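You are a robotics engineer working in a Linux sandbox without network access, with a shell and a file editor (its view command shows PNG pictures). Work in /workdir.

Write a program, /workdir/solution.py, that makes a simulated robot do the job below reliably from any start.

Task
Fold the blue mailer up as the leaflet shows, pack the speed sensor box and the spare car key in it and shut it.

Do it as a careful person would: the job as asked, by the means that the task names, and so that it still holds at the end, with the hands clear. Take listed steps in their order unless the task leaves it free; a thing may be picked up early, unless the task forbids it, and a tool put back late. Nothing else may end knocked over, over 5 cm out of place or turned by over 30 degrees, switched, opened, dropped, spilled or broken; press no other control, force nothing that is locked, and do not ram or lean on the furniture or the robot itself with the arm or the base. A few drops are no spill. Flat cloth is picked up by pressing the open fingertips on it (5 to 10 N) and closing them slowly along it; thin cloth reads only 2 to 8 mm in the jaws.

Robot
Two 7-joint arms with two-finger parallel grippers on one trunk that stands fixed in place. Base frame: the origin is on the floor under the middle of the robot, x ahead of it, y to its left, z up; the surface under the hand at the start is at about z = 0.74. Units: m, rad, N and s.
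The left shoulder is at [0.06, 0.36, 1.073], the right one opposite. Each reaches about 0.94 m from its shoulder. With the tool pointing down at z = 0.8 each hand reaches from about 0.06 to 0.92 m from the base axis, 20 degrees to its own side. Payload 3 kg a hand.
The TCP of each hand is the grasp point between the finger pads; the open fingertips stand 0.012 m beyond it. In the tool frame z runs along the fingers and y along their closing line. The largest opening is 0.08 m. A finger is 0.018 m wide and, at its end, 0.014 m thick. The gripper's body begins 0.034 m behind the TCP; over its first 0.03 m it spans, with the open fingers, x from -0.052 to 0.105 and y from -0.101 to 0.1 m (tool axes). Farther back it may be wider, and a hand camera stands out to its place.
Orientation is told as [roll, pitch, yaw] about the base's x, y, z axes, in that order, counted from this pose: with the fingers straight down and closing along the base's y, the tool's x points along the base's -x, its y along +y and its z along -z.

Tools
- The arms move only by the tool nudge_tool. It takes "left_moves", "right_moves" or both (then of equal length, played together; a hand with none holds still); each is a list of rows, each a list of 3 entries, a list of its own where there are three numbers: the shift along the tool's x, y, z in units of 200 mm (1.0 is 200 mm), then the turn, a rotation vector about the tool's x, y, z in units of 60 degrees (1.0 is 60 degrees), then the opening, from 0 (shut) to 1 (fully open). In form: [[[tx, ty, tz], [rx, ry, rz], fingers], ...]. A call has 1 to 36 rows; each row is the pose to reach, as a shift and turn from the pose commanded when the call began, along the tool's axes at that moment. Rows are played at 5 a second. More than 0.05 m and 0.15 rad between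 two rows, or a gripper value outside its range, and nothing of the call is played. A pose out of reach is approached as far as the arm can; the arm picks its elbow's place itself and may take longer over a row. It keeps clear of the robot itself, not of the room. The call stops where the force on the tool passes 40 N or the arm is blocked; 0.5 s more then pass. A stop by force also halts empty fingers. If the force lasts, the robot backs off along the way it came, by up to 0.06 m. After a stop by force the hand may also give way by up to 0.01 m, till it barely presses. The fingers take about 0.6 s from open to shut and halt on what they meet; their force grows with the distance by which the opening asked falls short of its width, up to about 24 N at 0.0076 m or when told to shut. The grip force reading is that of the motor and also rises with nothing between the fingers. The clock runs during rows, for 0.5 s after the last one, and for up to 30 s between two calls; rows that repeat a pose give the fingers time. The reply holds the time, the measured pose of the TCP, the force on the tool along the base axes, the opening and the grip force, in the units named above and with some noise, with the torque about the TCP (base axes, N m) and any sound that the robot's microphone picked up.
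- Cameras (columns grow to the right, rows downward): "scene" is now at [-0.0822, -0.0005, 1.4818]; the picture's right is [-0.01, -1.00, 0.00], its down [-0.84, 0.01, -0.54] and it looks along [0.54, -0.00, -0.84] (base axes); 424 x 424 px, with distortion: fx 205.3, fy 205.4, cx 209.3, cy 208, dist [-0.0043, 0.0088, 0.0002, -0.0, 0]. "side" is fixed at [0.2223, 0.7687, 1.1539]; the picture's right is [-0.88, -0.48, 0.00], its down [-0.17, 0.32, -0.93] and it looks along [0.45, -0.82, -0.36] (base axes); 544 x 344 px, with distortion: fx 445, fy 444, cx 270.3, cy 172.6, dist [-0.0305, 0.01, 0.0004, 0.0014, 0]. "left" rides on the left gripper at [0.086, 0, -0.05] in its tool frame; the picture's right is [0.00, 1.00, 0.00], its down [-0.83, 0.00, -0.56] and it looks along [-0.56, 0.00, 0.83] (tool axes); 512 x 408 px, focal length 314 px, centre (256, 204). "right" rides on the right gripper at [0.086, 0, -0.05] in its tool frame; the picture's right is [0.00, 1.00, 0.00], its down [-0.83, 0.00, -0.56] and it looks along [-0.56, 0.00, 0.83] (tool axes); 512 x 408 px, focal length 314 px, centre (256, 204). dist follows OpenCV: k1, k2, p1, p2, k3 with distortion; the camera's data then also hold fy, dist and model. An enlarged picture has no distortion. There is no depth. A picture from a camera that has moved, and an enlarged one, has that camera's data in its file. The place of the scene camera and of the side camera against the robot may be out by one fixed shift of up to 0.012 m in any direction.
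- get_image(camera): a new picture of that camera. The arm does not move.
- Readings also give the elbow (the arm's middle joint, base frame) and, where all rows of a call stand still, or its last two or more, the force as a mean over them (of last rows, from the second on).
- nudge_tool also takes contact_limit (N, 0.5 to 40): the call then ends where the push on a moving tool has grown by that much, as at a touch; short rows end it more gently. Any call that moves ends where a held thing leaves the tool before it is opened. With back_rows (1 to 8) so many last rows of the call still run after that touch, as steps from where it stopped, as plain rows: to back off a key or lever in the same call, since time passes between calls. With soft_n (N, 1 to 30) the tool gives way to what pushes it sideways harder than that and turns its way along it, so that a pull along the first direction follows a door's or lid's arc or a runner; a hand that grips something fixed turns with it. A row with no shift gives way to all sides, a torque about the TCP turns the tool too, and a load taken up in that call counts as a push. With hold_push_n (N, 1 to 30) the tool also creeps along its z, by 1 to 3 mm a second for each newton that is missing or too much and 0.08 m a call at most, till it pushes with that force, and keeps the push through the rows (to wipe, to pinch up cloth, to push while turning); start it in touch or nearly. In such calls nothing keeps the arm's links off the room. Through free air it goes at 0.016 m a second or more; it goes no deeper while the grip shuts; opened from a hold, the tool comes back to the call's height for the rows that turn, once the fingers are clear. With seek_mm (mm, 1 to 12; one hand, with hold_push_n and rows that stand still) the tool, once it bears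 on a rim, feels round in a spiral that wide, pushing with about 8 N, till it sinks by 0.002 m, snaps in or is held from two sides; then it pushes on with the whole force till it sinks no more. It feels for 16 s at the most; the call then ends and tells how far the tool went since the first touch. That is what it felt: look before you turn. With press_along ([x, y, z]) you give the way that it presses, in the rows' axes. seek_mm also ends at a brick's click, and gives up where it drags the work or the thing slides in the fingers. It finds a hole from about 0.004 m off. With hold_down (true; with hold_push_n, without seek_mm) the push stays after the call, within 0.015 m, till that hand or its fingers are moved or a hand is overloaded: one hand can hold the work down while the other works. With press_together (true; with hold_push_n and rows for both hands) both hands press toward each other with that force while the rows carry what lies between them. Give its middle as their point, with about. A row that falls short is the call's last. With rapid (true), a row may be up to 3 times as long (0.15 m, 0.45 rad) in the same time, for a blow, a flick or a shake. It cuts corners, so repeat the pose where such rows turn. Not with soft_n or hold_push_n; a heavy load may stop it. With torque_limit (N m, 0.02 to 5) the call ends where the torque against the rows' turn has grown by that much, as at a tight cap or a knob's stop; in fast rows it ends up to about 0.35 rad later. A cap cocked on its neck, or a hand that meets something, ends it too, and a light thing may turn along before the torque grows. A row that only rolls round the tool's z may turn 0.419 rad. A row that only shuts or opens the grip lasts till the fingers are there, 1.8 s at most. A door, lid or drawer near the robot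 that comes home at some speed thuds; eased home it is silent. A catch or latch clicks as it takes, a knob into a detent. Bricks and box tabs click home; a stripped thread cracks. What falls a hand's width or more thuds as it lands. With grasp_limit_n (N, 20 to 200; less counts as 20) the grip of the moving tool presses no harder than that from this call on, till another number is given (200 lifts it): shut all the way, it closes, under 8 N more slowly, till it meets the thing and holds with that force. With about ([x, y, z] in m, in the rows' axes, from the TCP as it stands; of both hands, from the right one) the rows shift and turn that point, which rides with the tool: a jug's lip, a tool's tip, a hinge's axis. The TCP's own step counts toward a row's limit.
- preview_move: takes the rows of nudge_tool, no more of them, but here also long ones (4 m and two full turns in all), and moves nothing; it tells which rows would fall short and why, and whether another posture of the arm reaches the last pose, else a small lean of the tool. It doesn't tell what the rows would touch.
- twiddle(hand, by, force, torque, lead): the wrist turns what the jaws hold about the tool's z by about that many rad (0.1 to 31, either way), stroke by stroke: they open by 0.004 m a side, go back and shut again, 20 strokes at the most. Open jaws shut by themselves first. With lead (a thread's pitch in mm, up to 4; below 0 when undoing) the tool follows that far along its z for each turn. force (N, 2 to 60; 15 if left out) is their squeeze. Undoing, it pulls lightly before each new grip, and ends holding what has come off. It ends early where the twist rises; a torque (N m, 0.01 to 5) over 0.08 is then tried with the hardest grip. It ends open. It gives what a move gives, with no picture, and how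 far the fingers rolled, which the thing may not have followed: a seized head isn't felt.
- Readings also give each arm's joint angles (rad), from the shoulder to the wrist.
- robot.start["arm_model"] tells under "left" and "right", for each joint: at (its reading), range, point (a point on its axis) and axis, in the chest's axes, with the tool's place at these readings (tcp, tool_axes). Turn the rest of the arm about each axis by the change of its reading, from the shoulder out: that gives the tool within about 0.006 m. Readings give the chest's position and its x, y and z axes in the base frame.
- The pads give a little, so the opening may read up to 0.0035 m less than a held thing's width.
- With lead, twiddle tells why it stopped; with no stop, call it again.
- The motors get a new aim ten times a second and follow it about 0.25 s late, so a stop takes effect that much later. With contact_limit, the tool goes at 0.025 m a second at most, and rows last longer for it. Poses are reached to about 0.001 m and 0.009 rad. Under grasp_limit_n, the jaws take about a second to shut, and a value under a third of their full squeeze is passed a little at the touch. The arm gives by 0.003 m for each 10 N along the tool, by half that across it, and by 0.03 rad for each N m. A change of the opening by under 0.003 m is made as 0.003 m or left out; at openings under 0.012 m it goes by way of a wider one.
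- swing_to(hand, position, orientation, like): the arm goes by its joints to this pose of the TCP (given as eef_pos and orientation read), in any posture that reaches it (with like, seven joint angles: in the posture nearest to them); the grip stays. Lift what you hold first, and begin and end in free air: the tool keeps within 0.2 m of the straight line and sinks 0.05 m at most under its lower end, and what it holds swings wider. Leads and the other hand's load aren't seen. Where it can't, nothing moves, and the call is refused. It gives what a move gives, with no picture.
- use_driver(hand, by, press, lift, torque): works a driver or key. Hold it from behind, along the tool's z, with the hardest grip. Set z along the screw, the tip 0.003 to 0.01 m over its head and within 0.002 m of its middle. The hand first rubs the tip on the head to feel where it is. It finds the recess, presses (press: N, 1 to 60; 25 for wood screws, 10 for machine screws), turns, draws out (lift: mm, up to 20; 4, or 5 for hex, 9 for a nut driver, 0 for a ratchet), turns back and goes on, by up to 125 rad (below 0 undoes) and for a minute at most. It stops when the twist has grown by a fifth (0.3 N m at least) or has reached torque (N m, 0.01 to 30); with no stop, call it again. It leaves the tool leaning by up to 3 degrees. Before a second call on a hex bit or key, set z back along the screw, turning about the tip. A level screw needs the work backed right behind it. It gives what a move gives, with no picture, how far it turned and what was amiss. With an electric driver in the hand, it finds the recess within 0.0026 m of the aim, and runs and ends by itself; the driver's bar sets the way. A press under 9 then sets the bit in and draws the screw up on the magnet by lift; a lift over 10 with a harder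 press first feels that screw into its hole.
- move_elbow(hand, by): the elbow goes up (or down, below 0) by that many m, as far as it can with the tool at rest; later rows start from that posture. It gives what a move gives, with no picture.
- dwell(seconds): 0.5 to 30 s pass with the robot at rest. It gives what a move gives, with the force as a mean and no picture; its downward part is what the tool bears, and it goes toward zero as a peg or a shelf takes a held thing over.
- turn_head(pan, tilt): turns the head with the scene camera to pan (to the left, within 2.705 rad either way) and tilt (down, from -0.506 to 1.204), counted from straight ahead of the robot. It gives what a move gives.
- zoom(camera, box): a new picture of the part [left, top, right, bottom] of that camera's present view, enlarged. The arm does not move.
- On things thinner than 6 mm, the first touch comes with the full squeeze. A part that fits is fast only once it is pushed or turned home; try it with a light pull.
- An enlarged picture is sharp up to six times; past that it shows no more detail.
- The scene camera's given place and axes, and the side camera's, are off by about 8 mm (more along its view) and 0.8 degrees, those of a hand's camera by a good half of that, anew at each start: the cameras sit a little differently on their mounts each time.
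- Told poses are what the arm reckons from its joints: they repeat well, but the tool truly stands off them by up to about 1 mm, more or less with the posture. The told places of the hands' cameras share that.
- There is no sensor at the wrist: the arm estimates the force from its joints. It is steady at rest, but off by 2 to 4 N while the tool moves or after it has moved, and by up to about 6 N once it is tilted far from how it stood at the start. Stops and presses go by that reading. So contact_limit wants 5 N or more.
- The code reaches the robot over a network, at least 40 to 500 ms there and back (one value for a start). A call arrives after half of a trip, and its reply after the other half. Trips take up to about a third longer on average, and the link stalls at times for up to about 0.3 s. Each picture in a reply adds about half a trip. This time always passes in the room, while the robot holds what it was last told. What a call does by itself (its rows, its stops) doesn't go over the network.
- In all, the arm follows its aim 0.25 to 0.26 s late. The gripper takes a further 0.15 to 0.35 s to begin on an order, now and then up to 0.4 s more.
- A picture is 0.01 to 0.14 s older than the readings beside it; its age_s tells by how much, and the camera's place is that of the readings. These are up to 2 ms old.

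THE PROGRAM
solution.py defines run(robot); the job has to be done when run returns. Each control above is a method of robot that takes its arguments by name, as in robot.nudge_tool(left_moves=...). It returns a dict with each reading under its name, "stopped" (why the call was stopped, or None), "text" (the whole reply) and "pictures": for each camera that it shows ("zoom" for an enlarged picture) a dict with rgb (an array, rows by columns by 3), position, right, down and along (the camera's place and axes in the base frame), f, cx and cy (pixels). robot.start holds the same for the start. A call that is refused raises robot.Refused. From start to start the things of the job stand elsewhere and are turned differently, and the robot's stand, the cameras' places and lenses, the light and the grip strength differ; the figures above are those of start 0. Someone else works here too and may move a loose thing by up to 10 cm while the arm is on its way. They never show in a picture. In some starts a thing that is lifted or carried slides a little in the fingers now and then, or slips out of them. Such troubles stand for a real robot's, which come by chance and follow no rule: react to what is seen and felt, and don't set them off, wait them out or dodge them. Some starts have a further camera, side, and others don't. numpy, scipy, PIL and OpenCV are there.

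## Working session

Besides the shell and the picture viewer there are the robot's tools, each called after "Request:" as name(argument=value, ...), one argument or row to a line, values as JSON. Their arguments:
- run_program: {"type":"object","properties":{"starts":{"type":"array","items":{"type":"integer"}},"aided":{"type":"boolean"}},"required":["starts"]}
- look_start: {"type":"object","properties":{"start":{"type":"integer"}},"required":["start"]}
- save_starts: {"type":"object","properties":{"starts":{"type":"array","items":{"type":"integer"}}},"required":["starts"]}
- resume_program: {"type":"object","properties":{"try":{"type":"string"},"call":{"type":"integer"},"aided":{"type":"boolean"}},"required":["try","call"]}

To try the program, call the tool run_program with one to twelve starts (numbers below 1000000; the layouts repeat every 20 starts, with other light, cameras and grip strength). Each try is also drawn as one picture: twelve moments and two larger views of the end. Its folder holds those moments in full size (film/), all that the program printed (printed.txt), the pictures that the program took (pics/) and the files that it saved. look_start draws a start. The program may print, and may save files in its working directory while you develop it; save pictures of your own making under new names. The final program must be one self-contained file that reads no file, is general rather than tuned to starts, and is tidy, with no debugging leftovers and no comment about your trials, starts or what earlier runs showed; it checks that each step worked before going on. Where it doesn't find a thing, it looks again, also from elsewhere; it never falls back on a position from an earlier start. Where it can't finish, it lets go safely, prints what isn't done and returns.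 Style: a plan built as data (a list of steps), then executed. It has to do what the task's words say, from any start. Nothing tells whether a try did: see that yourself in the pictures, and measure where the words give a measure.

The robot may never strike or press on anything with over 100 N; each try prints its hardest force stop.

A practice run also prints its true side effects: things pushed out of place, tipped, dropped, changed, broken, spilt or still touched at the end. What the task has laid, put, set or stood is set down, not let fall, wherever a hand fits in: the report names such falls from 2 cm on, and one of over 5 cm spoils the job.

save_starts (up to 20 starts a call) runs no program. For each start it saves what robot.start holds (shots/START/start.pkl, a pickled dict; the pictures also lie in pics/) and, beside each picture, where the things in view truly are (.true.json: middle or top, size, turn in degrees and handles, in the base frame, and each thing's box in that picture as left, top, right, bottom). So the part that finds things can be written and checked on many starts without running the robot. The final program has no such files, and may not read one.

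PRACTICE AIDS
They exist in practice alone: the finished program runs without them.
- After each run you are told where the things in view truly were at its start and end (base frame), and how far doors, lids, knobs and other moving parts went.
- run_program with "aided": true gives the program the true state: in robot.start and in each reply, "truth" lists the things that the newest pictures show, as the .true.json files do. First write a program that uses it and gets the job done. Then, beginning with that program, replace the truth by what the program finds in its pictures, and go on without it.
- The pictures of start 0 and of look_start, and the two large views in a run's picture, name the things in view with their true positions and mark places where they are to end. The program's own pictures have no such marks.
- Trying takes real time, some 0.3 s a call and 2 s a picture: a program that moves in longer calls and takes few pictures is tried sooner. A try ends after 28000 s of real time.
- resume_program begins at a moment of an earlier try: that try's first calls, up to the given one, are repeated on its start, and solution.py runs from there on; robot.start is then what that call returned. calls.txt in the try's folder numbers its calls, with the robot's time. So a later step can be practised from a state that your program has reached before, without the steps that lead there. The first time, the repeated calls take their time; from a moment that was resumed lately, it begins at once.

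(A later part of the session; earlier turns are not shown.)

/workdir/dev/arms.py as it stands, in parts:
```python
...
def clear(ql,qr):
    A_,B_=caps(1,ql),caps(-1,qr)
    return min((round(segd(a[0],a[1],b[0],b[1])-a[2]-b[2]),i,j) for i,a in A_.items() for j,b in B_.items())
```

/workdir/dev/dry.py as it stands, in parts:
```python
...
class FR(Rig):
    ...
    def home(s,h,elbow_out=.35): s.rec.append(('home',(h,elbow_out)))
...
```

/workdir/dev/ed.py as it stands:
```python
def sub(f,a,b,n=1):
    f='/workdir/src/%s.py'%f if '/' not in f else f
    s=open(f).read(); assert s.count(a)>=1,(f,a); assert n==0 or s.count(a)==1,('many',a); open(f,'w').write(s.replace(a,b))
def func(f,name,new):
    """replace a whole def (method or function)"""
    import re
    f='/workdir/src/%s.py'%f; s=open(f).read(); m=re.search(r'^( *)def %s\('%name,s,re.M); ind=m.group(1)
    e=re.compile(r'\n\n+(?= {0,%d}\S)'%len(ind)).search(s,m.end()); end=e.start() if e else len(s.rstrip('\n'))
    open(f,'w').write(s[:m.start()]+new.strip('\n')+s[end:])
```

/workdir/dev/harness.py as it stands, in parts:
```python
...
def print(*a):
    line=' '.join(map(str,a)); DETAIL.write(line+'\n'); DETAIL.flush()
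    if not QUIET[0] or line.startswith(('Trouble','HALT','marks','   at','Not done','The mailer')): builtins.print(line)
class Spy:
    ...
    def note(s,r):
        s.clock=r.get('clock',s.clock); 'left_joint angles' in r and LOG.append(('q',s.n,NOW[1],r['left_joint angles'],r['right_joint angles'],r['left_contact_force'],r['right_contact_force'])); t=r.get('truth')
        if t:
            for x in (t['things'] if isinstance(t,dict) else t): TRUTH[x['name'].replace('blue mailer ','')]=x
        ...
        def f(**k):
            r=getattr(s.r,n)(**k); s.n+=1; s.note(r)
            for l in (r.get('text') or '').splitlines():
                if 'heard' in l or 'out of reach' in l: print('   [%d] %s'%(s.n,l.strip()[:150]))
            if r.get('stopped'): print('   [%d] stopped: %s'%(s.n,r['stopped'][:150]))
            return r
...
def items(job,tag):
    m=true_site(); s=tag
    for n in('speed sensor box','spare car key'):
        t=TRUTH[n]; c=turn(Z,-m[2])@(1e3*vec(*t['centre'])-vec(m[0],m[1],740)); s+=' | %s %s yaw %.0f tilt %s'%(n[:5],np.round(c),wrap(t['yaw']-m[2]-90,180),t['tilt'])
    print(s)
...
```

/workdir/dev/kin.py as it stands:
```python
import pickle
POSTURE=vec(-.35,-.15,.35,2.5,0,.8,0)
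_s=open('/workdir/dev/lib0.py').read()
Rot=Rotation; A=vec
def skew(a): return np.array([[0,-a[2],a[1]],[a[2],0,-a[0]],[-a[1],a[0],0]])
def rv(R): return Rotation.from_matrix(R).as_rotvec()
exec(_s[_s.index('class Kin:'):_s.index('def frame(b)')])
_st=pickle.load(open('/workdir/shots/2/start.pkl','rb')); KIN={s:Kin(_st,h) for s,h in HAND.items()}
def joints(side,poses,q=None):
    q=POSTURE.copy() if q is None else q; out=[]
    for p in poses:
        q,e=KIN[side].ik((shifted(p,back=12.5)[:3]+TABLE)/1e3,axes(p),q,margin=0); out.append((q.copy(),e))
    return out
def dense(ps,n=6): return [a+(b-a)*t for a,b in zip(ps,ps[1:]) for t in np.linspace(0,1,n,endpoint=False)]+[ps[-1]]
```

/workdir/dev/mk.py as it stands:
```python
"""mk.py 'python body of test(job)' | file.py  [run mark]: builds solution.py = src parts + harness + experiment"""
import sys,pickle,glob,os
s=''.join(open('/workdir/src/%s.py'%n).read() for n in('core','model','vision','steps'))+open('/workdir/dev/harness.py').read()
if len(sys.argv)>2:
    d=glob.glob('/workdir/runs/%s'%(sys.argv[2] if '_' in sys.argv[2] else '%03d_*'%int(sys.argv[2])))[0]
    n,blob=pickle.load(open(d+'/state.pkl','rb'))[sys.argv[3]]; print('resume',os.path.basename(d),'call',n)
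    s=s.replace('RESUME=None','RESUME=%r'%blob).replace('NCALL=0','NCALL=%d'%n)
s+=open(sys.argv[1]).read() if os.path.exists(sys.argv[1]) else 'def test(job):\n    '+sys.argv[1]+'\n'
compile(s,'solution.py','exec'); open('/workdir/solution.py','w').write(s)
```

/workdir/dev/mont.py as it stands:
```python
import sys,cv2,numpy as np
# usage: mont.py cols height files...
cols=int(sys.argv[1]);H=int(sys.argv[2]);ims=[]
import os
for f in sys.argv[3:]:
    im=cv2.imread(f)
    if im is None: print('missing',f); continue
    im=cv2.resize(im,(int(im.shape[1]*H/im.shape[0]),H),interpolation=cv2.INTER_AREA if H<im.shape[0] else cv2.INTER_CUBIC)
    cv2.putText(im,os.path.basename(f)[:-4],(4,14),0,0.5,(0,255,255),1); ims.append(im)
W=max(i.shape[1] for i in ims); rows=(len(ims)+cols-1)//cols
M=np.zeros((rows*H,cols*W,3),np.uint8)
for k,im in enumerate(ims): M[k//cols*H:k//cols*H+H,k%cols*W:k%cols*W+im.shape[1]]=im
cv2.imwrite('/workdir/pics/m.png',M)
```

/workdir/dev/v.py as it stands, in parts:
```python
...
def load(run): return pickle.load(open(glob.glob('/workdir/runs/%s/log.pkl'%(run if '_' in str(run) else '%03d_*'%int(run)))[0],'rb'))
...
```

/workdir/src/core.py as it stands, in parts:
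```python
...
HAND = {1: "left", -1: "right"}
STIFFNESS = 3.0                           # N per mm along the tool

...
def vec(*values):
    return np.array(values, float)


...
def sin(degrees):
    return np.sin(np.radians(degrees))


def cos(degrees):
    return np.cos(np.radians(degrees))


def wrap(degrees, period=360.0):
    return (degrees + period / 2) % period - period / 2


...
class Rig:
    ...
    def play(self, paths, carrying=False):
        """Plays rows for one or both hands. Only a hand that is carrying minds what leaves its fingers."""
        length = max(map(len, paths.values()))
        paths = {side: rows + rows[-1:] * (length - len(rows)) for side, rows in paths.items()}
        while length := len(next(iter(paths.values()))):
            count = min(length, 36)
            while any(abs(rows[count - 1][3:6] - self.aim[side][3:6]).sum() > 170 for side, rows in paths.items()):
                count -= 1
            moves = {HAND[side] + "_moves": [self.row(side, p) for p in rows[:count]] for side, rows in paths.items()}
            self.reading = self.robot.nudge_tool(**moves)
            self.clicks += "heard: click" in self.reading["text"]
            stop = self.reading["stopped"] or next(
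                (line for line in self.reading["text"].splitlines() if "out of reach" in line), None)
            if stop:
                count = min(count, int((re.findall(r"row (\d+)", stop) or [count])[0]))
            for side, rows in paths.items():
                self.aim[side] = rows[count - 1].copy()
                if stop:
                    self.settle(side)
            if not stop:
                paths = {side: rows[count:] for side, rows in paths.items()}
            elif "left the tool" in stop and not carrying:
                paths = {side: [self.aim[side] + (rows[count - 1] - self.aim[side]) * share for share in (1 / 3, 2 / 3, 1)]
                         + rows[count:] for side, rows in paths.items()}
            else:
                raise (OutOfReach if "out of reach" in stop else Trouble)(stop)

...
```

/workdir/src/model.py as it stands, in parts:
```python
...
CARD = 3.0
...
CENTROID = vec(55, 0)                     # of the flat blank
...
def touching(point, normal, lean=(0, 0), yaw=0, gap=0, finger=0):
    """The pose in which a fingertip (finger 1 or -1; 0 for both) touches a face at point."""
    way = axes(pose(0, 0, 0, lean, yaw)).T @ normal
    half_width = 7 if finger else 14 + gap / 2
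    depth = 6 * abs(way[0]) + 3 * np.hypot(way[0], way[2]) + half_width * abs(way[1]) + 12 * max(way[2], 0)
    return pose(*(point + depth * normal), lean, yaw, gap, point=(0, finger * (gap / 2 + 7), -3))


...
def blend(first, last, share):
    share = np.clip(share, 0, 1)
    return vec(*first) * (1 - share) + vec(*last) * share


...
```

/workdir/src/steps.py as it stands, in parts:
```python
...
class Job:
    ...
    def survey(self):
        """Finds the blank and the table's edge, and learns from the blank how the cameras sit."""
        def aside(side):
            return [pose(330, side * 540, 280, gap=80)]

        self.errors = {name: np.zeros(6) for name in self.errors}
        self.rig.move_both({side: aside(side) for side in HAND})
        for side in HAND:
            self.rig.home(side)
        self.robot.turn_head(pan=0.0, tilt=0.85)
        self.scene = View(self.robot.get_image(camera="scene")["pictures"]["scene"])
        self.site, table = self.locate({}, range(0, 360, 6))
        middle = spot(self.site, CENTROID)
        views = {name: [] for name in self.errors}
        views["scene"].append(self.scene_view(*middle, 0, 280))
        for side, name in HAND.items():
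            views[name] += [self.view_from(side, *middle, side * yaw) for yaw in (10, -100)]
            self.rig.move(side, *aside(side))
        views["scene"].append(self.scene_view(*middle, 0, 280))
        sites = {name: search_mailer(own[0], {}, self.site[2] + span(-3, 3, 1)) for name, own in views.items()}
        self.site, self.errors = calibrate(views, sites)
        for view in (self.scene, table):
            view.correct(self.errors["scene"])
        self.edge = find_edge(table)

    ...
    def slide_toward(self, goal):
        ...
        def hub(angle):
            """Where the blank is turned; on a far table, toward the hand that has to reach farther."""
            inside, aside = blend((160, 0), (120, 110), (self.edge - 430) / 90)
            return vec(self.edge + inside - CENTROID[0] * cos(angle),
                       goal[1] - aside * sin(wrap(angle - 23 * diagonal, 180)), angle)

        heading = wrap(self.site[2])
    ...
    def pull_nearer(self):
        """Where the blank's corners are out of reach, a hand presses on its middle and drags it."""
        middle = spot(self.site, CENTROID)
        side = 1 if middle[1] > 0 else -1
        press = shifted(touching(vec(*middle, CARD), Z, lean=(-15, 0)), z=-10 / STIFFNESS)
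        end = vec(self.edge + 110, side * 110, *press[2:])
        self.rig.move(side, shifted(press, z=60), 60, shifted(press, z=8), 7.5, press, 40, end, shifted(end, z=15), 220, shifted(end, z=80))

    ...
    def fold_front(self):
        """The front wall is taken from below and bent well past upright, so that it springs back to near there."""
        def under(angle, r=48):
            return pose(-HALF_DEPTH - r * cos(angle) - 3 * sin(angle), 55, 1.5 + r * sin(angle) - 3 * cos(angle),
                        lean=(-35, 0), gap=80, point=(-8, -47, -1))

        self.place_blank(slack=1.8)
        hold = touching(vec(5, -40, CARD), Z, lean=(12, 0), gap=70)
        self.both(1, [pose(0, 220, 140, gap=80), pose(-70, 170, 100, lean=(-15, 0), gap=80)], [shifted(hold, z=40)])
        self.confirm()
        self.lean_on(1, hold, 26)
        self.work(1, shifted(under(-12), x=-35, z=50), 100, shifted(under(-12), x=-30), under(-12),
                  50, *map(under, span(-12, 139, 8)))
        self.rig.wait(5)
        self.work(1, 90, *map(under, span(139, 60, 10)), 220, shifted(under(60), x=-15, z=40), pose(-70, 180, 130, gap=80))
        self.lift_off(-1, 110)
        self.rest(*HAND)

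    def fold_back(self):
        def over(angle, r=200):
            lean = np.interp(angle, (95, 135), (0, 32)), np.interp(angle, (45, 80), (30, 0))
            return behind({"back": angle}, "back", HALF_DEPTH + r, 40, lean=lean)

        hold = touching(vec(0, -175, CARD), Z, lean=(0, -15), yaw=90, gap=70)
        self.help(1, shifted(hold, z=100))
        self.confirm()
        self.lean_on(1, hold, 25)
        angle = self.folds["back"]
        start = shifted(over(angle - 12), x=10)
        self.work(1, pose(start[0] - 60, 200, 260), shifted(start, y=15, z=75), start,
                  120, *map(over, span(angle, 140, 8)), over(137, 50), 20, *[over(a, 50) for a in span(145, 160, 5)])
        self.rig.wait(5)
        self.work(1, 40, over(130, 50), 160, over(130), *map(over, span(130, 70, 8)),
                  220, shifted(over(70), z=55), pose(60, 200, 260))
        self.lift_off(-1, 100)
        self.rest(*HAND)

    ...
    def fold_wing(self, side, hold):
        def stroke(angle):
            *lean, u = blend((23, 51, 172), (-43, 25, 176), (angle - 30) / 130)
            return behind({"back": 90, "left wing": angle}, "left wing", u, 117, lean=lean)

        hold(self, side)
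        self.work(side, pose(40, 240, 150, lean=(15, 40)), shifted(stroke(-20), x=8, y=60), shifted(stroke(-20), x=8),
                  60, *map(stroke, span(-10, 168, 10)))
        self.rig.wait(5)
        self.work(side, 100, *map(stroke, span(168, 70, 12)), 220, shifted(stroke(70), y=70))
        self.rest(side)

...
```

```bash
cd /workdir && python3 - <<'E'
exec(open('/workdir/dev/ed.py').read())
sub('steps','''        hold = touching(vec(5, -40, CARD), Z, lean=(12, 0), gap=70)
''','''        self.rig.home(1, elbow_out=0)
        hold = touching(vec(5, -40, CARD), Z, lean=(12, 0), gap=70)
''')
sub('steps','''        hold = touching(vec(0, -175, CARD), Z, lean=(0, -15), yaw=90, gap=70)
''','''        self.rig.home(1, elbow_out=0.7)
        hold = touching(vec(0, -175, CARD), Z, lean=(0, -15), yaw=90, gap=70)
''')
sub('steps','''        hold(self, side)
''','''        hold(self, side)
        self.rig.home(side, elbow_out=0)
''')
E
python3 dev/dry.py 390 450 525 2>&1 | sed 's/np.float64//g' | cut -c1-170 | grep "edge\|^5\|^6\|^1[67]"
cat > dev/rep.py <<'E'
"""rep.py run: compact report of each start of a run"""
exec(open('/workdir/dev/arms.py').read())
import re,os
for d in sorted(glob.glob('/workdir/runs/%s*'%sys.argv[1])):
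    print('##',os.path.basename(d))
    if os.path.exists(d+'/log.pkl'):
        L=pickle.load(open(d+'/log.pkl','rb')); c={}; f={}
        for e in L:
            if e[0]=='q':
                c[e[2]]=min(c.get(e[2],(999,)),clear(np.array(e[3]),np.array(e[4]))); f[e[2]]=max(f.get(e[2],0),np.linalg.norm(e[5]),np.linalg.norm(e[6]))
        print(' clear',' '.join('%s:%d%s'%(k,v[0],v[1][0]+v[2][0]) for k,v in c.items() if v[0]<30),' force',' '.join('%s:%.0f'%kv for kv in f.items() if kv[1]>25))
    out=[]
    for l in open(d+'/detail.txt'):
        m=re.match(r'== (\d+) \S+ t(\d+) n\d+ (.*)\| (.*) \| j1',l)
        if m and int(m[1]) in(3,4,5,6,10,12,18,19): out.append('%s[%s%s]'%(m[1],m[3].strip() if int(m[1]) not in(3,) else '',' @'+m[4] if int(m[1]) in(3,6,19) else ''))
        elif l.startswith('    | speed') : last=l.strip()
        elif l.startswith('   fit'):
            m=re.match(r'   fit mis (\S+) err \[(.*)\](.*)',l)
            if m and out:
                e=vec(*m[2].split())
                if float(m[1])>0.012 or abs(e[:2]).max()>3 or abs(e[2])>1.3: out.append('{%s}'%l.strip()[4:60])
        elif l.startswith(('   confirm','   edge')): out.append('{%s}'%l.strip())
    print(' ',' '.join(out))
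E
python3 dev/mk.py 'QUIET[0]=True; steps(job,0,20)'
```

```text
edge 390
5 fold_front far 455 near (258, (365, 160, 100, -15, 0, 0)) j6 0.08 clear (12, 'palm', 'cam') 
6 fold_back far 580 near 317 j6 0.03 clear (9, 'palm', 'cap') 
16 fold_wing far 607 near 356 j6 0.12 clear (43, 'cap', 'cap') 
17 fold_wing far 607 near 300 j6 -0.28 clear (8, 'palm', 'cam') 
edge 450
5 fold_front far 503 near 296 j6 0.13 clear (12, 'palm', 'cam') 
6 fold_back far 630 near 368 j6 0.1 clear (43, 'palm', 'cap') 
16 fold_wing far 634 near 414 j6 0.05 clear (53, 'palm', 'l7') 
17 fold_wing far 632 near 345 j6 0.01 clear (8, 'palm', 'cam') 
edge 525
5 fold_front far 565 near 358 j6 0.15 clear (12, 'palm', 'cam') 
6 fold_back far (707, (817, 28, 76, 0, 30, 0)) near 436 j6 0.25 clear (76, 'palm', 'cap') 
16 fold_wing far 650 near 449 j6 -0.09 clear (53, 'palm', 'l7') 
17 fold_wing far 652 near 392 j6 -0.01 clear (8, 'palm', 'cam') 
```

Request:
run_program(
  starts=[14,16,19,5],
  aided=true,
)

```text
start 14: the program ran to its end; ended at 633 s after 285 calls; force stops 0; side effects: speed sensor box was let fall 3 cm into its place; picture: runs/070_start14/film.png
truly, at the start (base frame, m): blue mailer middle [0.624, -0.086, 0.741], turned -100.0 degrees; speed sensor box middle [0.709, 0.259, 0.75], turned -161.0 degrees; blue mailer inside top [0.628, -0.087, 0.743], turned -100.0 degrees; spare car key middle [0.793, -0.319, 0.748], turned -53.0 degrees; blue mailer right inner wall middle [0.592, -0.269, 0.741], turned to -0.0 degrees (shut 90.0, open 0.0); blue mailer right front ear middle [0.526, -0.178, 0.741], turned to -0.0 degrees (shut 90.0, open 0.0); blue mailer right wall top middle [0.598, -0.237, 0.741], turned to -0.0 degrees (shut 90.0, open 0.0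); blue mailer right outer wall middle [0.603, -0.204, 0.741], turned to -0.0 degrees (shut 90.0, open 0.0); blue mailer left inner wall middle [0.656, 0.097, 0.741], turned to -0.0 degrees (shut 90.0, open 0.0); blue mailer left wall top middle [0.651, 0.064, 0.741], turned to -0.0 degrees (shut 90.0, open 0.0); blue mailer left front ear middle [0.563, 0.034, 0.741], turned to -0.0 degrees (shut 90.0, open 0.0); blue mailer right back ear middle [0.685, -0.206, 0.741], turned to 0.0 degrees (shut 90.0, open 0.0); blue mailer left outer wall middle [0.645, 0.031, 0.741], turned to -0.0 degrees (shut 90.0, open 0.0); blue mailer front wall middle [0.544, -0.072, 0.741], turned to 0.0 degrees (shut 90.0, open 0.0); blue mailer left back ear middle [0.722, 0.006, 0.741], turned to 0.0 degrees (shut 90.0, open 0.0); blue mailer back wall middle [0.705, -0.101, 0.741], turned to -0.0 degrees (shut 90.0, open 0.0)
truly, at the end (base frame, m): blue mailer middle [0.603, 0.002, 0.741], turned -86.0 degrees; speed sensor box middle [0.633, -0.01, 0.753], turned 94.0 degrees; blue mailer inside top [0.607, 0.002, 0.743], turned -86.0 degrees; spare car key middle [0.576, -0.001, 0.751], turned 94.0 degrees; blue mailer left wall top middle [0.597, 0.087, 0.803], turned to 83.9 degrees (shut 90.0, open 0.0); blue mailer right wall top middle [0.609, -0.083, 0.803], turned to 82.0 degrees (shut 90.0, open 0.0); blue mailer left outer wall middle [0.597, 0.09, 0.772], turned to 89.6 degrees (shut 90.0, open 0.0); blue mailer left back ear middle [0.625, 0.089, 0.77], turned to 89.5 degrees (shut 90.0, open 0.0); blue mailer right outer wall middle [0.609, -0.086, 0.772], turned to 89.6 degrees (shut 90.0, open 0.0); blue mailer left inner wall middle [0.597, 0.083, 0.774], turned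 to 95.3 degrees (shut 90.0, open 0.0); blue mailer right front ear middle [0.58, -0.085, 0.771], turned to 89.4 degrees (shut 90.0, open 0.0); blue mailer left lid wing middle [0.599, 0.078, 0.778], turned to 93.1 degrees (shut 90.0, open 0.0); blue mailer right inner wall middle [0.609, -0.079, 0.774], turned to 97.2 degrees (shut 90.0, open 0.0); blue mailer left front ear middle [0.568, 0.085, 0.771], turned to 89.4 degrees (shut 90.0, open 0.0); blue mailer right back ear middle [0.637, -0.081, 0.77], turned to 89.5 degrees (shut 90.0, open 0.0); blue mailer right lid wing middle [0.61, -0.074, 0.778], turned to 92.1 degrees (shut 90.0, open 0.0)
truly, parts that move: blue mailer right inner wall turns from 90 (shut) to 0 (open) degrees: -0 at the start, -0 to 108.8 on the way, 97.2 at the end; blue mailer right front ear turns from 90 (shut) to 0 (open) degrees: -0 at the start, -0 to 159.8 on the way, 89.4 at the end; blue mailer right wall top turns from 90 (shut) to 0 (open) degrees: -0 at the start, -0.3 to 94.3 on the way, 82 at the end; blue mailer right outer wall turns from 90 (shut) to 0 (open) degrees: -0 at the start, -0.2 to 89.9 on the way, 89.6 at the end; blue mailer left inner wall turns from 90 (shut) to 0 (open) degrees: -0 at the start, -0 to 105.4 on the way, 95.3 at the end; blue mailer left wall top turns from 90 (shut) to 0 (open) degrees: -0 at the start, -0 to 99 on the way, 83.9 at the end; blue mailer left front ear turns from 90 (shut) to 0 (open) degrees: -0 at the start, -0.2 to 162.1 on the way, 89.4 at the end; blue mailer right back ear turns from 90 (shut) to 0 (open) degrees: 0 at the start, -34.7 to 147.3 on the way, 89.5 at the end
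marks 0:0 1:18 2:30 3:42 4:53 5:69 6:85 7:98 8:106 9:115 10:132 11:136 12:152 13:176 14:199 15:216 16:234 17:245 18:259 19:265 end:285

start 16: the program ran to its end; ended at 383 s after 249 calls; force stops 0; side effects: none; picture: runs/070_start16/film.png
truly, at the start (base frame, m): blue mailer middle [0.715, 0.102, 0.741], turned 37.0 degrees; speed sensor box middle [0.834, 0.367, 0.75], turned -4.0 degrees; blue mailer inside top [0.713, 0.105, 0.743], turned 37.0 degrees; spare car key middle [0.659, -0.178, 0.748], turned 143.0 degrees; blue mailer left front ear middle [0.678, -0.027, 0.741], turned to -0.0 degrees (shut 90.0, open 0.0); blue mailer left inner wall middle [0.567, -0.011, 0.741], turned to -0.0 degrees (shut 90.0, open 0.0); blue mailer left wall top middle [0.593, 0.009, 0.741], turned to -0.0 degrees (shut 90.0, open 0.0); blue mailer left outer wall middle [0.62, 0.03, 0.741], turned to -0.0 degrees (shut 90.0, open 0.0); blue mailer front wall middle [0.765, 0.037, 0.741], turned to 0.0 degrees (shut 90.0, open 0.0); blue mailer left back ear middle [0.581, 0.101, 0.741], turned to 0.0 degrees (shut 90.0, open 0.0); blue mailer right front ear middle [0.85, 0.103, 0.741], turned to -0.0 degrees (shut 90.0, open 0.0); blue mailer back wall middle [0.666, 0.167, 0.741], turned to -0.0 degrees (shut 90.0, open 0.0)
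truly, at the end (base frame, m): blue mailer middle [0.621, 0.055, 0.741], turned -4.0 degrees; speed sensor box middle [0.725, 0.44, 0.75], turned 0.0 degrees; blue mailer inside top [0.621, 0.059, 0.743], turned -4.0 degrees; spare car key middle [0.607, -0.424, 0.748], turned -90.0 degrees; blue mailer tuck flap middle [0.636, 0.294, 0.742], turned to 0.0 degrees (shut 90.0, open 0.0); blue mailer lid middle [0.631, 0.217, 0.742], turned to 0.0 degrees (shut 90.0, open 0.0); blue mailer left lid wing middle [0.532, 0.224, 0.742], turned to 0.0 degrees (shut 90.0, open 0.0); blue mailer right lid wing middle [0.73, 0.211, 0.742], turned to 0.2 degrees (shut 90.0, open 0.0); blue mailer back wall middle [0.626, 0.137, 0.741], turned to -0.0 degrees (shut 90.0, open 0.0); blue mailer left back ear middle [0.519, 0.142, 0.742], turned to 0.0 degrees (shut 90.0, open 0.0); blue mailer right back ear middle [0.733, 0.129, 0.742], turned to 0.6 degrees (shut 90.0, open 0.0); blue mailer left outer wall middle [0.502, 0.063, 0.742], turned to 0.0 degrees (shut 90.0, open 0.0); blue mailer left wall top middle [0.469, 0.065, 0.742], turned to 0.0 degrees (shut 90.0, open 0.0); blue mailer front wall middle [0.616, -0.026, 0.742], turned to 0.0 degrees (shut 90.0, open 0.0); blue mailer right outer wall middle [0.74, 0.048, 0.742], turned to 0.0 degrees (shut 90.0, open 0.0); blue mailer left inner wall middle [0.436, 0.067, 0.742], turned to -0.0 degrees (shut 90.0, open 0.0)
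truly, parts that move: blue mailer left front ear turns from 90 (shut) to 0 (open) degrees: -0 at the start, -1.1 to -0 on the way, 0 at the end; blue mailer left inner wall turns from 90 (shut) to 0 (open) degrees: -0 at the start, -0 to -0 on the way, -0 at the end; blue mailer left wall top turns from 90 (shut) to 0 (open) degrees: -0 at the start, -0 to -0 on the way, 0 at the end; blue mailer left outer wall turns from 90 (shut) to 0 (open) degrees: -0 at the start, -1.1 to -0 on the way, 0 at the end; blue mailer front wall turns from 90 (shut) to 0 (open) degrees: 0 at the start, 0 to 0 on the way, 0 at the end; blue mailer left back ear turns from 90 (shut) to 0 (open) degrees: 0 at the start, 0 to 0 on the way, 0 at the end; blue mailer right front ear turns from 90 (shut) to 0 (open) degrees: -0 at the start, -0 to 0.1 on the way, 0.1 at the end; blue mailer back wall turns from 90 (shut) to 0 (open) degrees: -0 at the start, -0.1 to -0 on the way, -0 at the end
Trouble at 'slide the blank to the table's edge': the blank does not come to the table's edge
Trouble at 'slide the blank to the table's edge': the blank does not come to the table's edge
Trouble at 'slide the blank to the table's edge': the blank does not come to the table's edge
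Trouble at 'slide the blank to the table's edge': the blank does not come to the table's edge
HALT Trouble('gave up')
   at [('run', 1349), ('test', 1402), ('steps', 1341)]
marks 0:0 1:18 2:30 3:42 end:249

start 19: the program ran to its end; ended at 690 s after 288 calls; force stops 0; side effects: speed sensor box was let fall 3 cm into its place; picture: runs/070_start19/film.png
truly, at the start (base frame, m): blue mailer middle [0.532, 0.103, 0.741], turned -76.0 degrees; speed sensor box middle [0.684, 0.356, 0.75], turned 66.0 degrees; blue mailer inside top [0.536, 0.104, 0.743], turned -76.0 degrees; spare car key middle [0.482, -0.115, 0.748], turned 36.0 degrees; blue mailer right front ear middle [0.481, -0.021, 0.741], turned to -0.0 degrees (shut 90.0, open 0.0); blue mailer left inner wall middle [0.486, 0.283, 0.741], turned to -0.0 degrees (shut 90.0, open 0.0); blue mailer right wall top middle [0.57, -0.045, 0.741], turned to -0.0 degrees (shut 90.0, open 0.0); blue mailer right outer wall middle [0.562, -0.012, 0.741], turned to -0.0 degrees (shut 90.0, open 0.0); blue mailer right inner wall middle [0.579, -0.077, 0.741], turned to -0.0 degrees (shut 90.0, open 0.0); blue mailer left wall top middle [0.494, 0.251, 0.741], turned to -0.0 degrees (shut 90.0, open 0.0); blue mailer front wall middle [0.453, 0.083, 0.741], turned to 0.0 degrees (shut 90.0, open 0.0); blue mailer left outer wall middle [0.503, 0.218, 0.741], turned to -0.0 degrees (shut 90.0, open 0.0); blue mailer right back ear middle [0.637, 0.019, 0.741], turned to 0.0 degrees (shut 90.0, open 0.0); blue mailer left back ear middle [0.584, 0.227, 0.741], turned to 0.0 degrees (shut 90.0, open 0.0); blue mailer left front ear middle [0.428, 0.187, 0.741], turned to -0.0 degrees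 (shut 90.0, open 0.0); blue mailer back wall middle [0.612, 0.124, 0.741], turned to -0.0 degrees (shut 90.0, open 0.0)
truly, at the end (base frame, m): blue mailer middle [0.592, -0.003, 0.741], turned -93.0 degrees; speed sensor box middle [0.619, -0.013, 0.753], turned 87.0 degrees; blue mailer inside top [0.596, -0.003, 0.743], turned -93.0 degrees; spare car key middle [0.565, -0.001, 0.751], turned 87.0 degrees; blue mailer right wall top middle [0.589, -0.088, 0.803], turned to 83.7 degrees (shut 90.0, open 0.0); blue mailer left wall top middle [0.596, 0.082, 0.803], turned to 83.6 degrees (shut 90.0, open 0.0); blue mailer right front ear middle [0.559, -0.087, 0.771], turned to 89.4 degrees (shut 90.0, open 0.0); blue mailer right outer wall middle [0.588, -0.092, 0.772], turned to 89.6 degrees (shut 90.0, open 0.0); blue mailer left front ear middle [0.567, 0.083, 0.771], turned to 89.4 degrees (shut 90.0, open 0.0); blue mailer right inner wall middle [0.589, -0.085, 0.774], turned to 95.6 degrees (shut 90.0, open 0.0); blue mailer left outer wall middle [0.596, 0.085, 0.772], turned to 89.6 degrees (shut 90.0, open 0.0); blue mailer right lid wing middle [0.59, -0.078, 0.778], turned to 95.4 degrees (shut 90.0, open 0.0); blue mailer right back ear middle [0.617, -0.09, 0.77], turned to 89.5 degrees (shut 90.0, open 0.0); blue mailer left inner wall middle [0.596, 0.078, 0.774], turned to 95.7 degrees (shut 90.0, open 0.0); blue mailer left lid wing middle [0.597, 0.073, 0.778], turned to 92.7 degrees (shut 90.0, open 0.0); blue mailer left back ear middle [0.624, 0.081, 0.77], turned to 89.5 degrees (shut 90.0, open 0.0)
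truly, parts that move: blue mailer right front ear turns from 90 (shut) to 0 (open) degrees: -0 at the start, -0 to 159.1 on the way, 89.4 at the end; blue mailer left inner wall turns from 90 (shut) to 0 (open) degrees: -0 at the start, -0 to 108.6 on the way, 95.7 at the end; blue mailer right wall top turns from 90 (shut) to 0 (open) degrees: -0 at the start, -0.3 to 98.8 on the way, 83.7 at the end; blue mailer right outer wall turns from 90 (shut) to 0 (open) degrees: -0 at the start, -0 to 90.3 on the way, 89.6 at the end; blue mailer right inner wall turns from 90 (shut) to 0 (open) degrees: -0 at the start, -0 to 108.2 on the way, 95.6 at the end; blue mailer left wall top turns from 90 (shut) to 0 (open) degrees: -0 at the start, -0 to 98.6 on the way, 83.6 at the end; blue mailer front wall turns from 90 (shut) to 0 (open) degrees: 0 at the start, -2.4 to 132.8 on the way, 89.3 at the end; blue mailer left outer wall turns from 90 (shut) to 0 (open) degrees: -0 at the start, -0 to 89.9 on the way, 89.6 at the end
marks 0:0 1:18 2:30 3:42 4:54 5:70 6:86 7:99 8:107 9:116 10:133 11:137 12:153 13:179 14:202 15:219 16:237 17:248 18:262 19:268 end:288

start 5: the program ran to its end; ended at 151 s after 113 calls; force stops 1, the hardest at 54 N; side effects: pp sensor broken; picture: runs/070_start5/film.png
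truly, at the start (base frame, m): blue mailer middle [0.57, -0.122, 0.741], turned -150.0 degrees; speed sensor box middle [0.569, 0.211, 0.75], turned -163.0 degrees; blue mailer inside top [0.572, -0.126, 0.743], turned -150.0 degrees; spare car key middle [0.549, -0.449, 0.748], turned 28.0 degrees; blue mailer right lid wing middle [0.565, -0.312, 0.741], turned to 0.0 degrees (shut 90.0, open 0.0); blue mailer right back ear middle [0.517, -0.245, 0.741], turned to 0.0 degrees (shut 90.0, open 0.0); blue mailer left front ear middle [0.623, 0.001, 0.741], turned to -0.0 degrees (shut 90.0, open 0.0); blue mailer lid middle [0.651, -0.263, 0.741], turned to -0.0 degrees (shut 90.0, open 0.0); blue mailer right wall top middle [0.437, -0.198, 0.741], turned to -0.0 degrees (shut 90.0, open 0.0); blue mailer right outer wall middle [0.467, -0.181, 0.741], turned to -0.0 degrees (shut 90.0, open 0.0); blue mailer right inner wall middle [0.409, -0.215, 0.741], turned to -0.0 degrees (shut 90.0, open 0.0); blue mailer back wall middle [0.611, -0.193, 0.741], turned to -0.0 degrees (shut 90.0, open 0.0); blue mailer tuck flap middle [0.689, -0.329, 0.741], turned to -0.0 degrees (shut 90.0, open 0.0); blue mailer front wall middle [0.529, -0.051, 0.741], turned to 0.0 degrees (shut 90.0, open 0.0); blue mailer left wall top middle [0.702, -0.046, 0.741], turned to -0.0 degrees (shut 90.0, open 0.0); blue mailer left inner wall middle [0.731, -0.03, 0.741], turned to -0.0 degrees (shut 90.0, open 0.0)
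truly, at the end (base frame, m): blue mailer middle [0.57, -0.122, 0.741], turned -150.0 degrees; speed sensor box middle [0.586, 0.239, 0.75], turned -166.0 degrees; blue mailer inside top [0.572, -0.126, 0.743], turned -150.0 degrees; spare car key middle [0.549, -0.449, 0.748], turned 28.0 degrees; blue mailer right lid wing middle [0.565, -0.312, 0.741], turned to 0.0 degrees (shut 90.0, open 0.0); blue mailer right back ear middle [0.517, -0.245, 0.741], turned to 0.0 degrees (shut 90.0, open 0.0); blue mailer lid middle [0.651, -0.263, 0.741], turned to -0.0 degrees (shut 90.0, open 0.0); blue mailer tuck flap middle [0.689, -0.329, 0.741], turned to -0.0 degrees (shut 90.0, open 0.0); blue mailer right wall top middle [0.437, -0.198, 0.741], turned to -0.0 degrees (shut 90.0, open 0.0); blue mailer right inner wall middle [0.409, -0.215, 0.741], turned to -0.0 degrees (shut 90.0, open 0.0); blue mailer right outer wall middle [0.467, -0.181, 0.741], turned to -0.0 degrees (shut 90.0, open 0.0); blue mailer back wall middle [0.611, -0.193, 0.741], turned to -0.0 degrees (shut 90.0, open 0.0); blue mailer right front ear middle [0.437, -0.106, 0.741], turned to -0.0 degrees (shut 90.0, open 0.0); blue mailer left lid wing middle [0.737, -0.214, 0.741], turned to 0.0 degrees (shut 90.0, open 0.0); blue mailer left back ear middle [0.703, -0.138, 0.741], turned to 0.0 degrees (shut 90.0, open 0.0); blue mailer front wall middle [0.529, -0.051, 0.741], turned to 0.0 degrees (shut 90.0, open 0.0)
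truly, parts that move: blue mailer right lid wing turns from 90 (shut) to 0 (open) degrees: 0 at the start, 0 to 0 on the way, 0 at the end; blue mailer right back ear turns from 90 (shut) to 0 (open) degrees: 0 at the start, 0 to 0 on the way, 0 at the end; blue mailer left front ear turns from 90 (shut) to 0 (open) degrees: -0 at the start, -0 to -0 on the way, -0 at the end; blue mailer lid turns from 90 (shut) to 0 (open) degrees: -0 at the start, -0 to -0 on the way, -0 at the end; blue mailer right wall top turns from 90 (shut) to 0 (open) degrees: -0 at the start, -0 to -0 on the way, -0 at the end; blue mailer right outer wall turns from 90 (shut) to 0 (open) degrees: -0 at the start, -0 to -0 on the way, -0 at the end; blue mailer right inner wall turns from 90 (shut) to 0 (open) degrees: -0 at the start, -0 to -0 on the way, -0 at the end; blue mailer back wall turns from 90 (shut) to 0 (open) degrees: -0 at the start, -0 to -0 on the way, -0 at the end
Trouble at 'lay the speed sensor box aside': the speed sensor box is not between the fingers
Trouble at 'lay the speed sensor box aside': stopped in row 9 (left hand): the force on the tool passed its limit at 54 N (the readings are from after the stop); the commanded pose is now the measured one
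Trouble at 'lay the speed sensor box aside': the speed sensor box is not between the fingers
Trouble at 'lay the speed sensor box aside': the speed sensor box is not between the fingers
HALT Trouble('gave up')
   at [('run', 1349), ('test', 1402), ('steps', 1341)]
marks 0:0 1:18 end:113
```

```bash
cd /workdir && cp -r src keep/src_070; python3 dev/rep.py 070 | cut -c1-900; cat runs/070_start5/detail.txt | cut -c1-200 | head -32; sed -n 10,22p runs/070_start16/detail.txt | cut -c1-150; python3 dev/mont.py 3 340 runs/070_start5/w{1,2,3}_scene.png runs/070_start5/w{1,2,3}_side.png
```

```text
## 070_start14
 clear 5:9pc 17:7pc  force 
  {edge 513} 3[ @563 -9 -2] 4[back 41] 5[front 76 back 40] 6[front 76 back 87 bearL -15 bearR -15 @561 -9 -2] 10[front 88 back 87 fearL 94 bearL 85 fearR 92 bearR 84] 12[] 18[flap 60 wingL 93 wingR 92] 19[lid 92 flap 88 wingL 93 wingR 92 @603 2 4]
## 070_start16
 clear   force 
  {edge 515} 3[ @621 55 86]
## 070_start19
 clear 5:10pc 17:9pc  force 6:28
  {edge 414} 3[ @464 -10 -1] 4[back 41] 5[front 77 back 40] 6[front 77 back 88 bearL -16 bearR -16 @462 -10 -2] 10[front 88 back 87 fearL 93 bearL 87 fearR 93 bearR 88] 12[] 18[flap 61 wingL 93 wingR 96] 19[lid 92 flap 88 wingL 93 wingR 95 @592 -3 -3]
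## 070_start5
 clear   force 
  {edge 413}
   fit mis 0.001 err [-0.5  1.8 -0. ] 
   cal 7.4s [-0.8 -0.5  0.1] [ 0.1 -2.9  1.7  0.2 -0.1  0.1] [ 0.9  2.2 -0.9 -0.5 -0.5  0.3] [ 4.5 -0.3 -3.3 -0.1 -0.2 -0.1]
== 0 survey t33 n18  | 570 -122 -60 | j1 -2.6 -0.7
   edge 413
   item speed err [-0.9  1.3  0.2]
   item speed err [-0.1 -0.8  0.4]
   [24] heard: crack
Trouble at 'lay the speed sensor box aside': the speed sensor box is not between the fingers
   trouble t56 n26  | 570 -122 -60 | j1 -0.0 -0.7 | lag [-0.   0.5  0.2] F [ 1. -1. -2.] gap 31.3
   trouble t56 n26  | 570 -122 -60 | j1 -0.0 -0.7 | lag [-0.  0.  0.] F [-1.  1.  0.] gap 80.0
   fit mis 0.002 err [-0.9 -0.4  0.1] 
   item speed err [-0.9  1.  -0.1]
   item speed err [ 0.3 -1.  -0.1]
   [47] stopped: stopped in row 9 (left hand): the force on the tool passed its limit at 54 N (the readings are from after the stop); the commanded pose is now the mea
Trouble at 'lay the speed sensor box aside': stopped in row 9 (left hand): the force on the tool passed its limit at 54 N (the readings are from after the stop); the commanded pose is now the measured
   trouble t82 n48  | 570 -122 -60 | j1 -0.0 -0.3 | lag [0. 0. 0.] F [ 0. -2.  2.] gap 25.0
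   trouble t82 n48  | 570 -122 -60 | j1 -0.0 -0.3 | lag [ 0.1 -0.3  0.3] F [-1.  1. -0.] gap 39.9
   fit mis 0.002 err [-0.8 -0.4  0.1] 
   item speed err [-0.5  1.8  2.3]
   item speed err [ 0.6 -1.1 -0.1]
Trouble at 'lay the speed sensor box aside': the speed sensor box is not between the fingers
   trouble t108 n71  | 570 -122 -60 | j1 -0.1 -0.3 | lag [-0.   0.  -0.2] F [ 0.  1. -3.] gap 28.6
   trouble t108 n71  | 570 -122 -60 | j1 -0.1 -0.3 | lag [0.  0.1 0.3] F [-0.  1. -0.] gap 39.9
   fit mis 0.002 err [-0.8 -0.4  0.1] 
   item speed err [-0.8  1.8  4.1]
   item speed err [ 0.2 -0.3 -0.1]
Trouble at 'lay the speed sensor box aside': the speed sensor box is not between the fingers
   trouble t134 n94  | 570 -122 -60 | j1 -0.1 -0.3 | lag [ 0.2 -0.1 -0.4] F [-0. -2. -3.] gap 28.3
   trouble t134 n94  | 570 -122 -60 | j1 -0.1 -0.3 | lag [ 0.   0.2 -0.1] F [0. 2. 1.] gap 39.9
== 1 put_aside t149 n108  | 570 -122 -60 | j1 -0.3 -0.3
HALT Trouble('gave up')
   at [('run', 1349), ('test', 1402), ('steps', 1341)]
   item spare err [-0.3  0.6  0.5]
   item spare err [-0.2  0.7  0.1]
== 2 put_aside t82 n42  | 715 102 127 | j1 -0.1 -0.1
   fit mis 0.001 err [0.3 0.5 0.4] 
   fit mis 0.000 err [0.5 0.4 0.4] 
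   fit mis 0.001 err [ 0.3  0.6 -0.1] 
   fit mis 0.001 err [ 0.7 -0.2 -0. ] 
   fit mis 0.000 err [ 0.7 -0.4 -0.1] 
   fit mis 0.001 err [-0.1 -0.  -0.1] 
   fit mis 0.001 err [-0.2  0.5  0.7] 
   fit mis 0.001 err [-0.2 -0.2  0.1] 
   fit mis 0.000 err [-0.1 -0.3  0.1] 
Trouble at 'slide the blank to the table's edge': the blank does not come to the table's edge
```

View /workdir/pics/m.png

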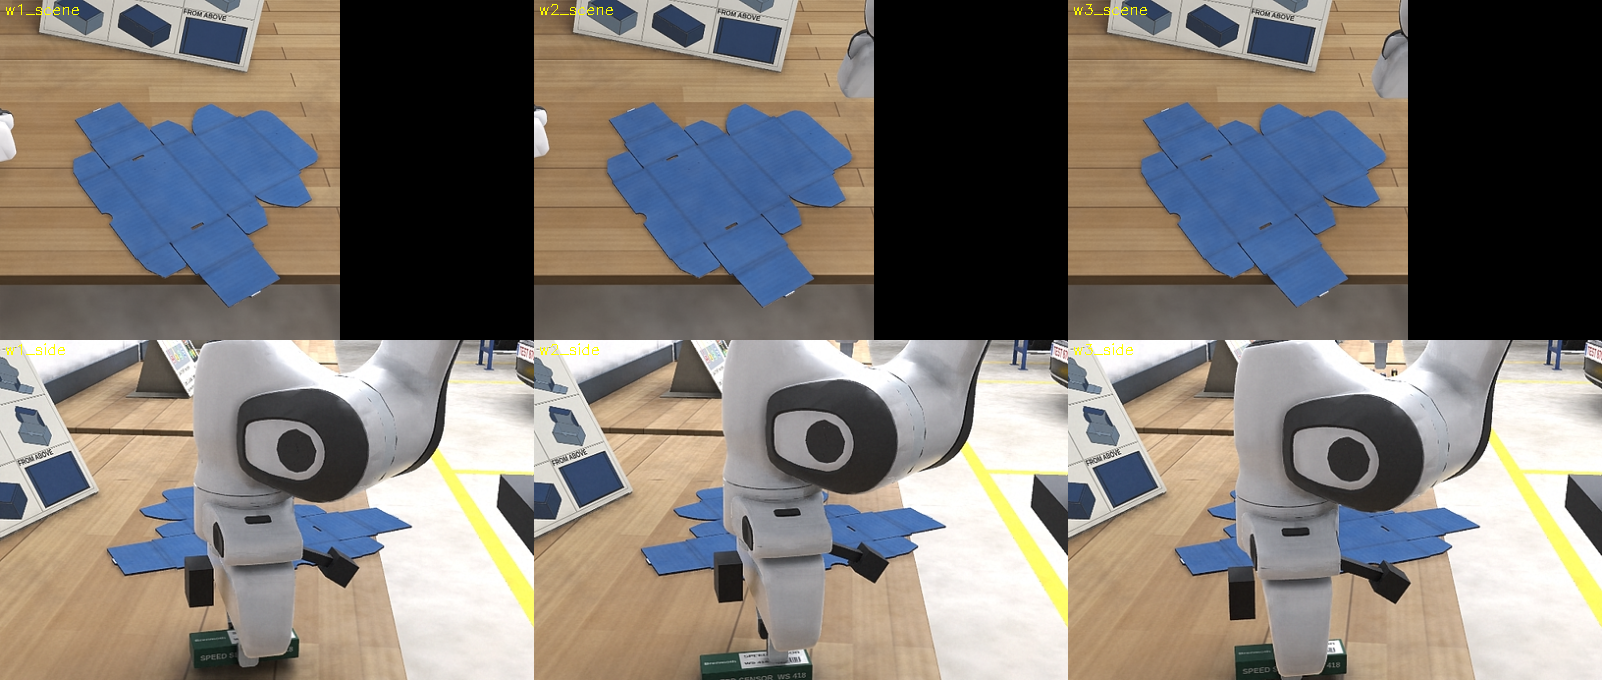

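```bash
cd /workdir; python3 - <<'E'
exec(open('/workdir/dev/ed.py').read())
sub('core','nudge_tool(**moves)','nudge_tool(**moves, grasp_limit_n=SQUEEZE)')
sub('core','STIFFNESS = 3.0 ','SQUEEZE = 20                              # N; a harder grip crushes the sensor\'s carton\nSTIFFNESS = 3.0 ')
sub('steps','''            """Where the blank is turned; on a far table, toward the hand that has to reach farther."""
            inside, aside = blend((160, 0), (120, 110), (self.edge - 430) / 90)
            return vec(self.edge + inside - CENTROID[0] * cos(angle),
                       goal[1] - aside * sin(wrap(angle - 23 * diagonal, 180)), angle)
''','''            return vec(min(self.edge + 160, 610) - CENTROID[0] * cos(angle), goal[1], angle)
''')
sub('steps','end = vec(self.edge + 110, side * 110, *press[2:])','end = vec(max(self.edge + 80, middle[0] - 120), 0, *press[2:])')
sub('steps','''        for side in HAND:
            self.rig.home(side)
        self.robot.turn_head''','''        for side in HAND:
            self.rig.home(side, elbow_out=0)
        self.robot.turn_head''')
sub('/workdir/dev/harness.py',"r['right_contact_force']));","r['right_contact_force'],r['left_finger_force'],r['right_finger_force'],r['left_opening'],r['right_opening']));")
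sub('/workdir/dev/rep.py',"    out=[]\n","        print(' grip',' '.join('%s:%.0f/%.1f'%(k,*max((e[7+h],1e3*e[9+h]) for e in L if e[0]=='q' and e[2]==k for h in(0,1))) for k in(1,2,7,11,13,15) if k in c))\n    out=[]\n")
E
python3 dev/mk.py 'QUIET[0]=True; steps(job,0,20)'
```

```text
(no output)
```

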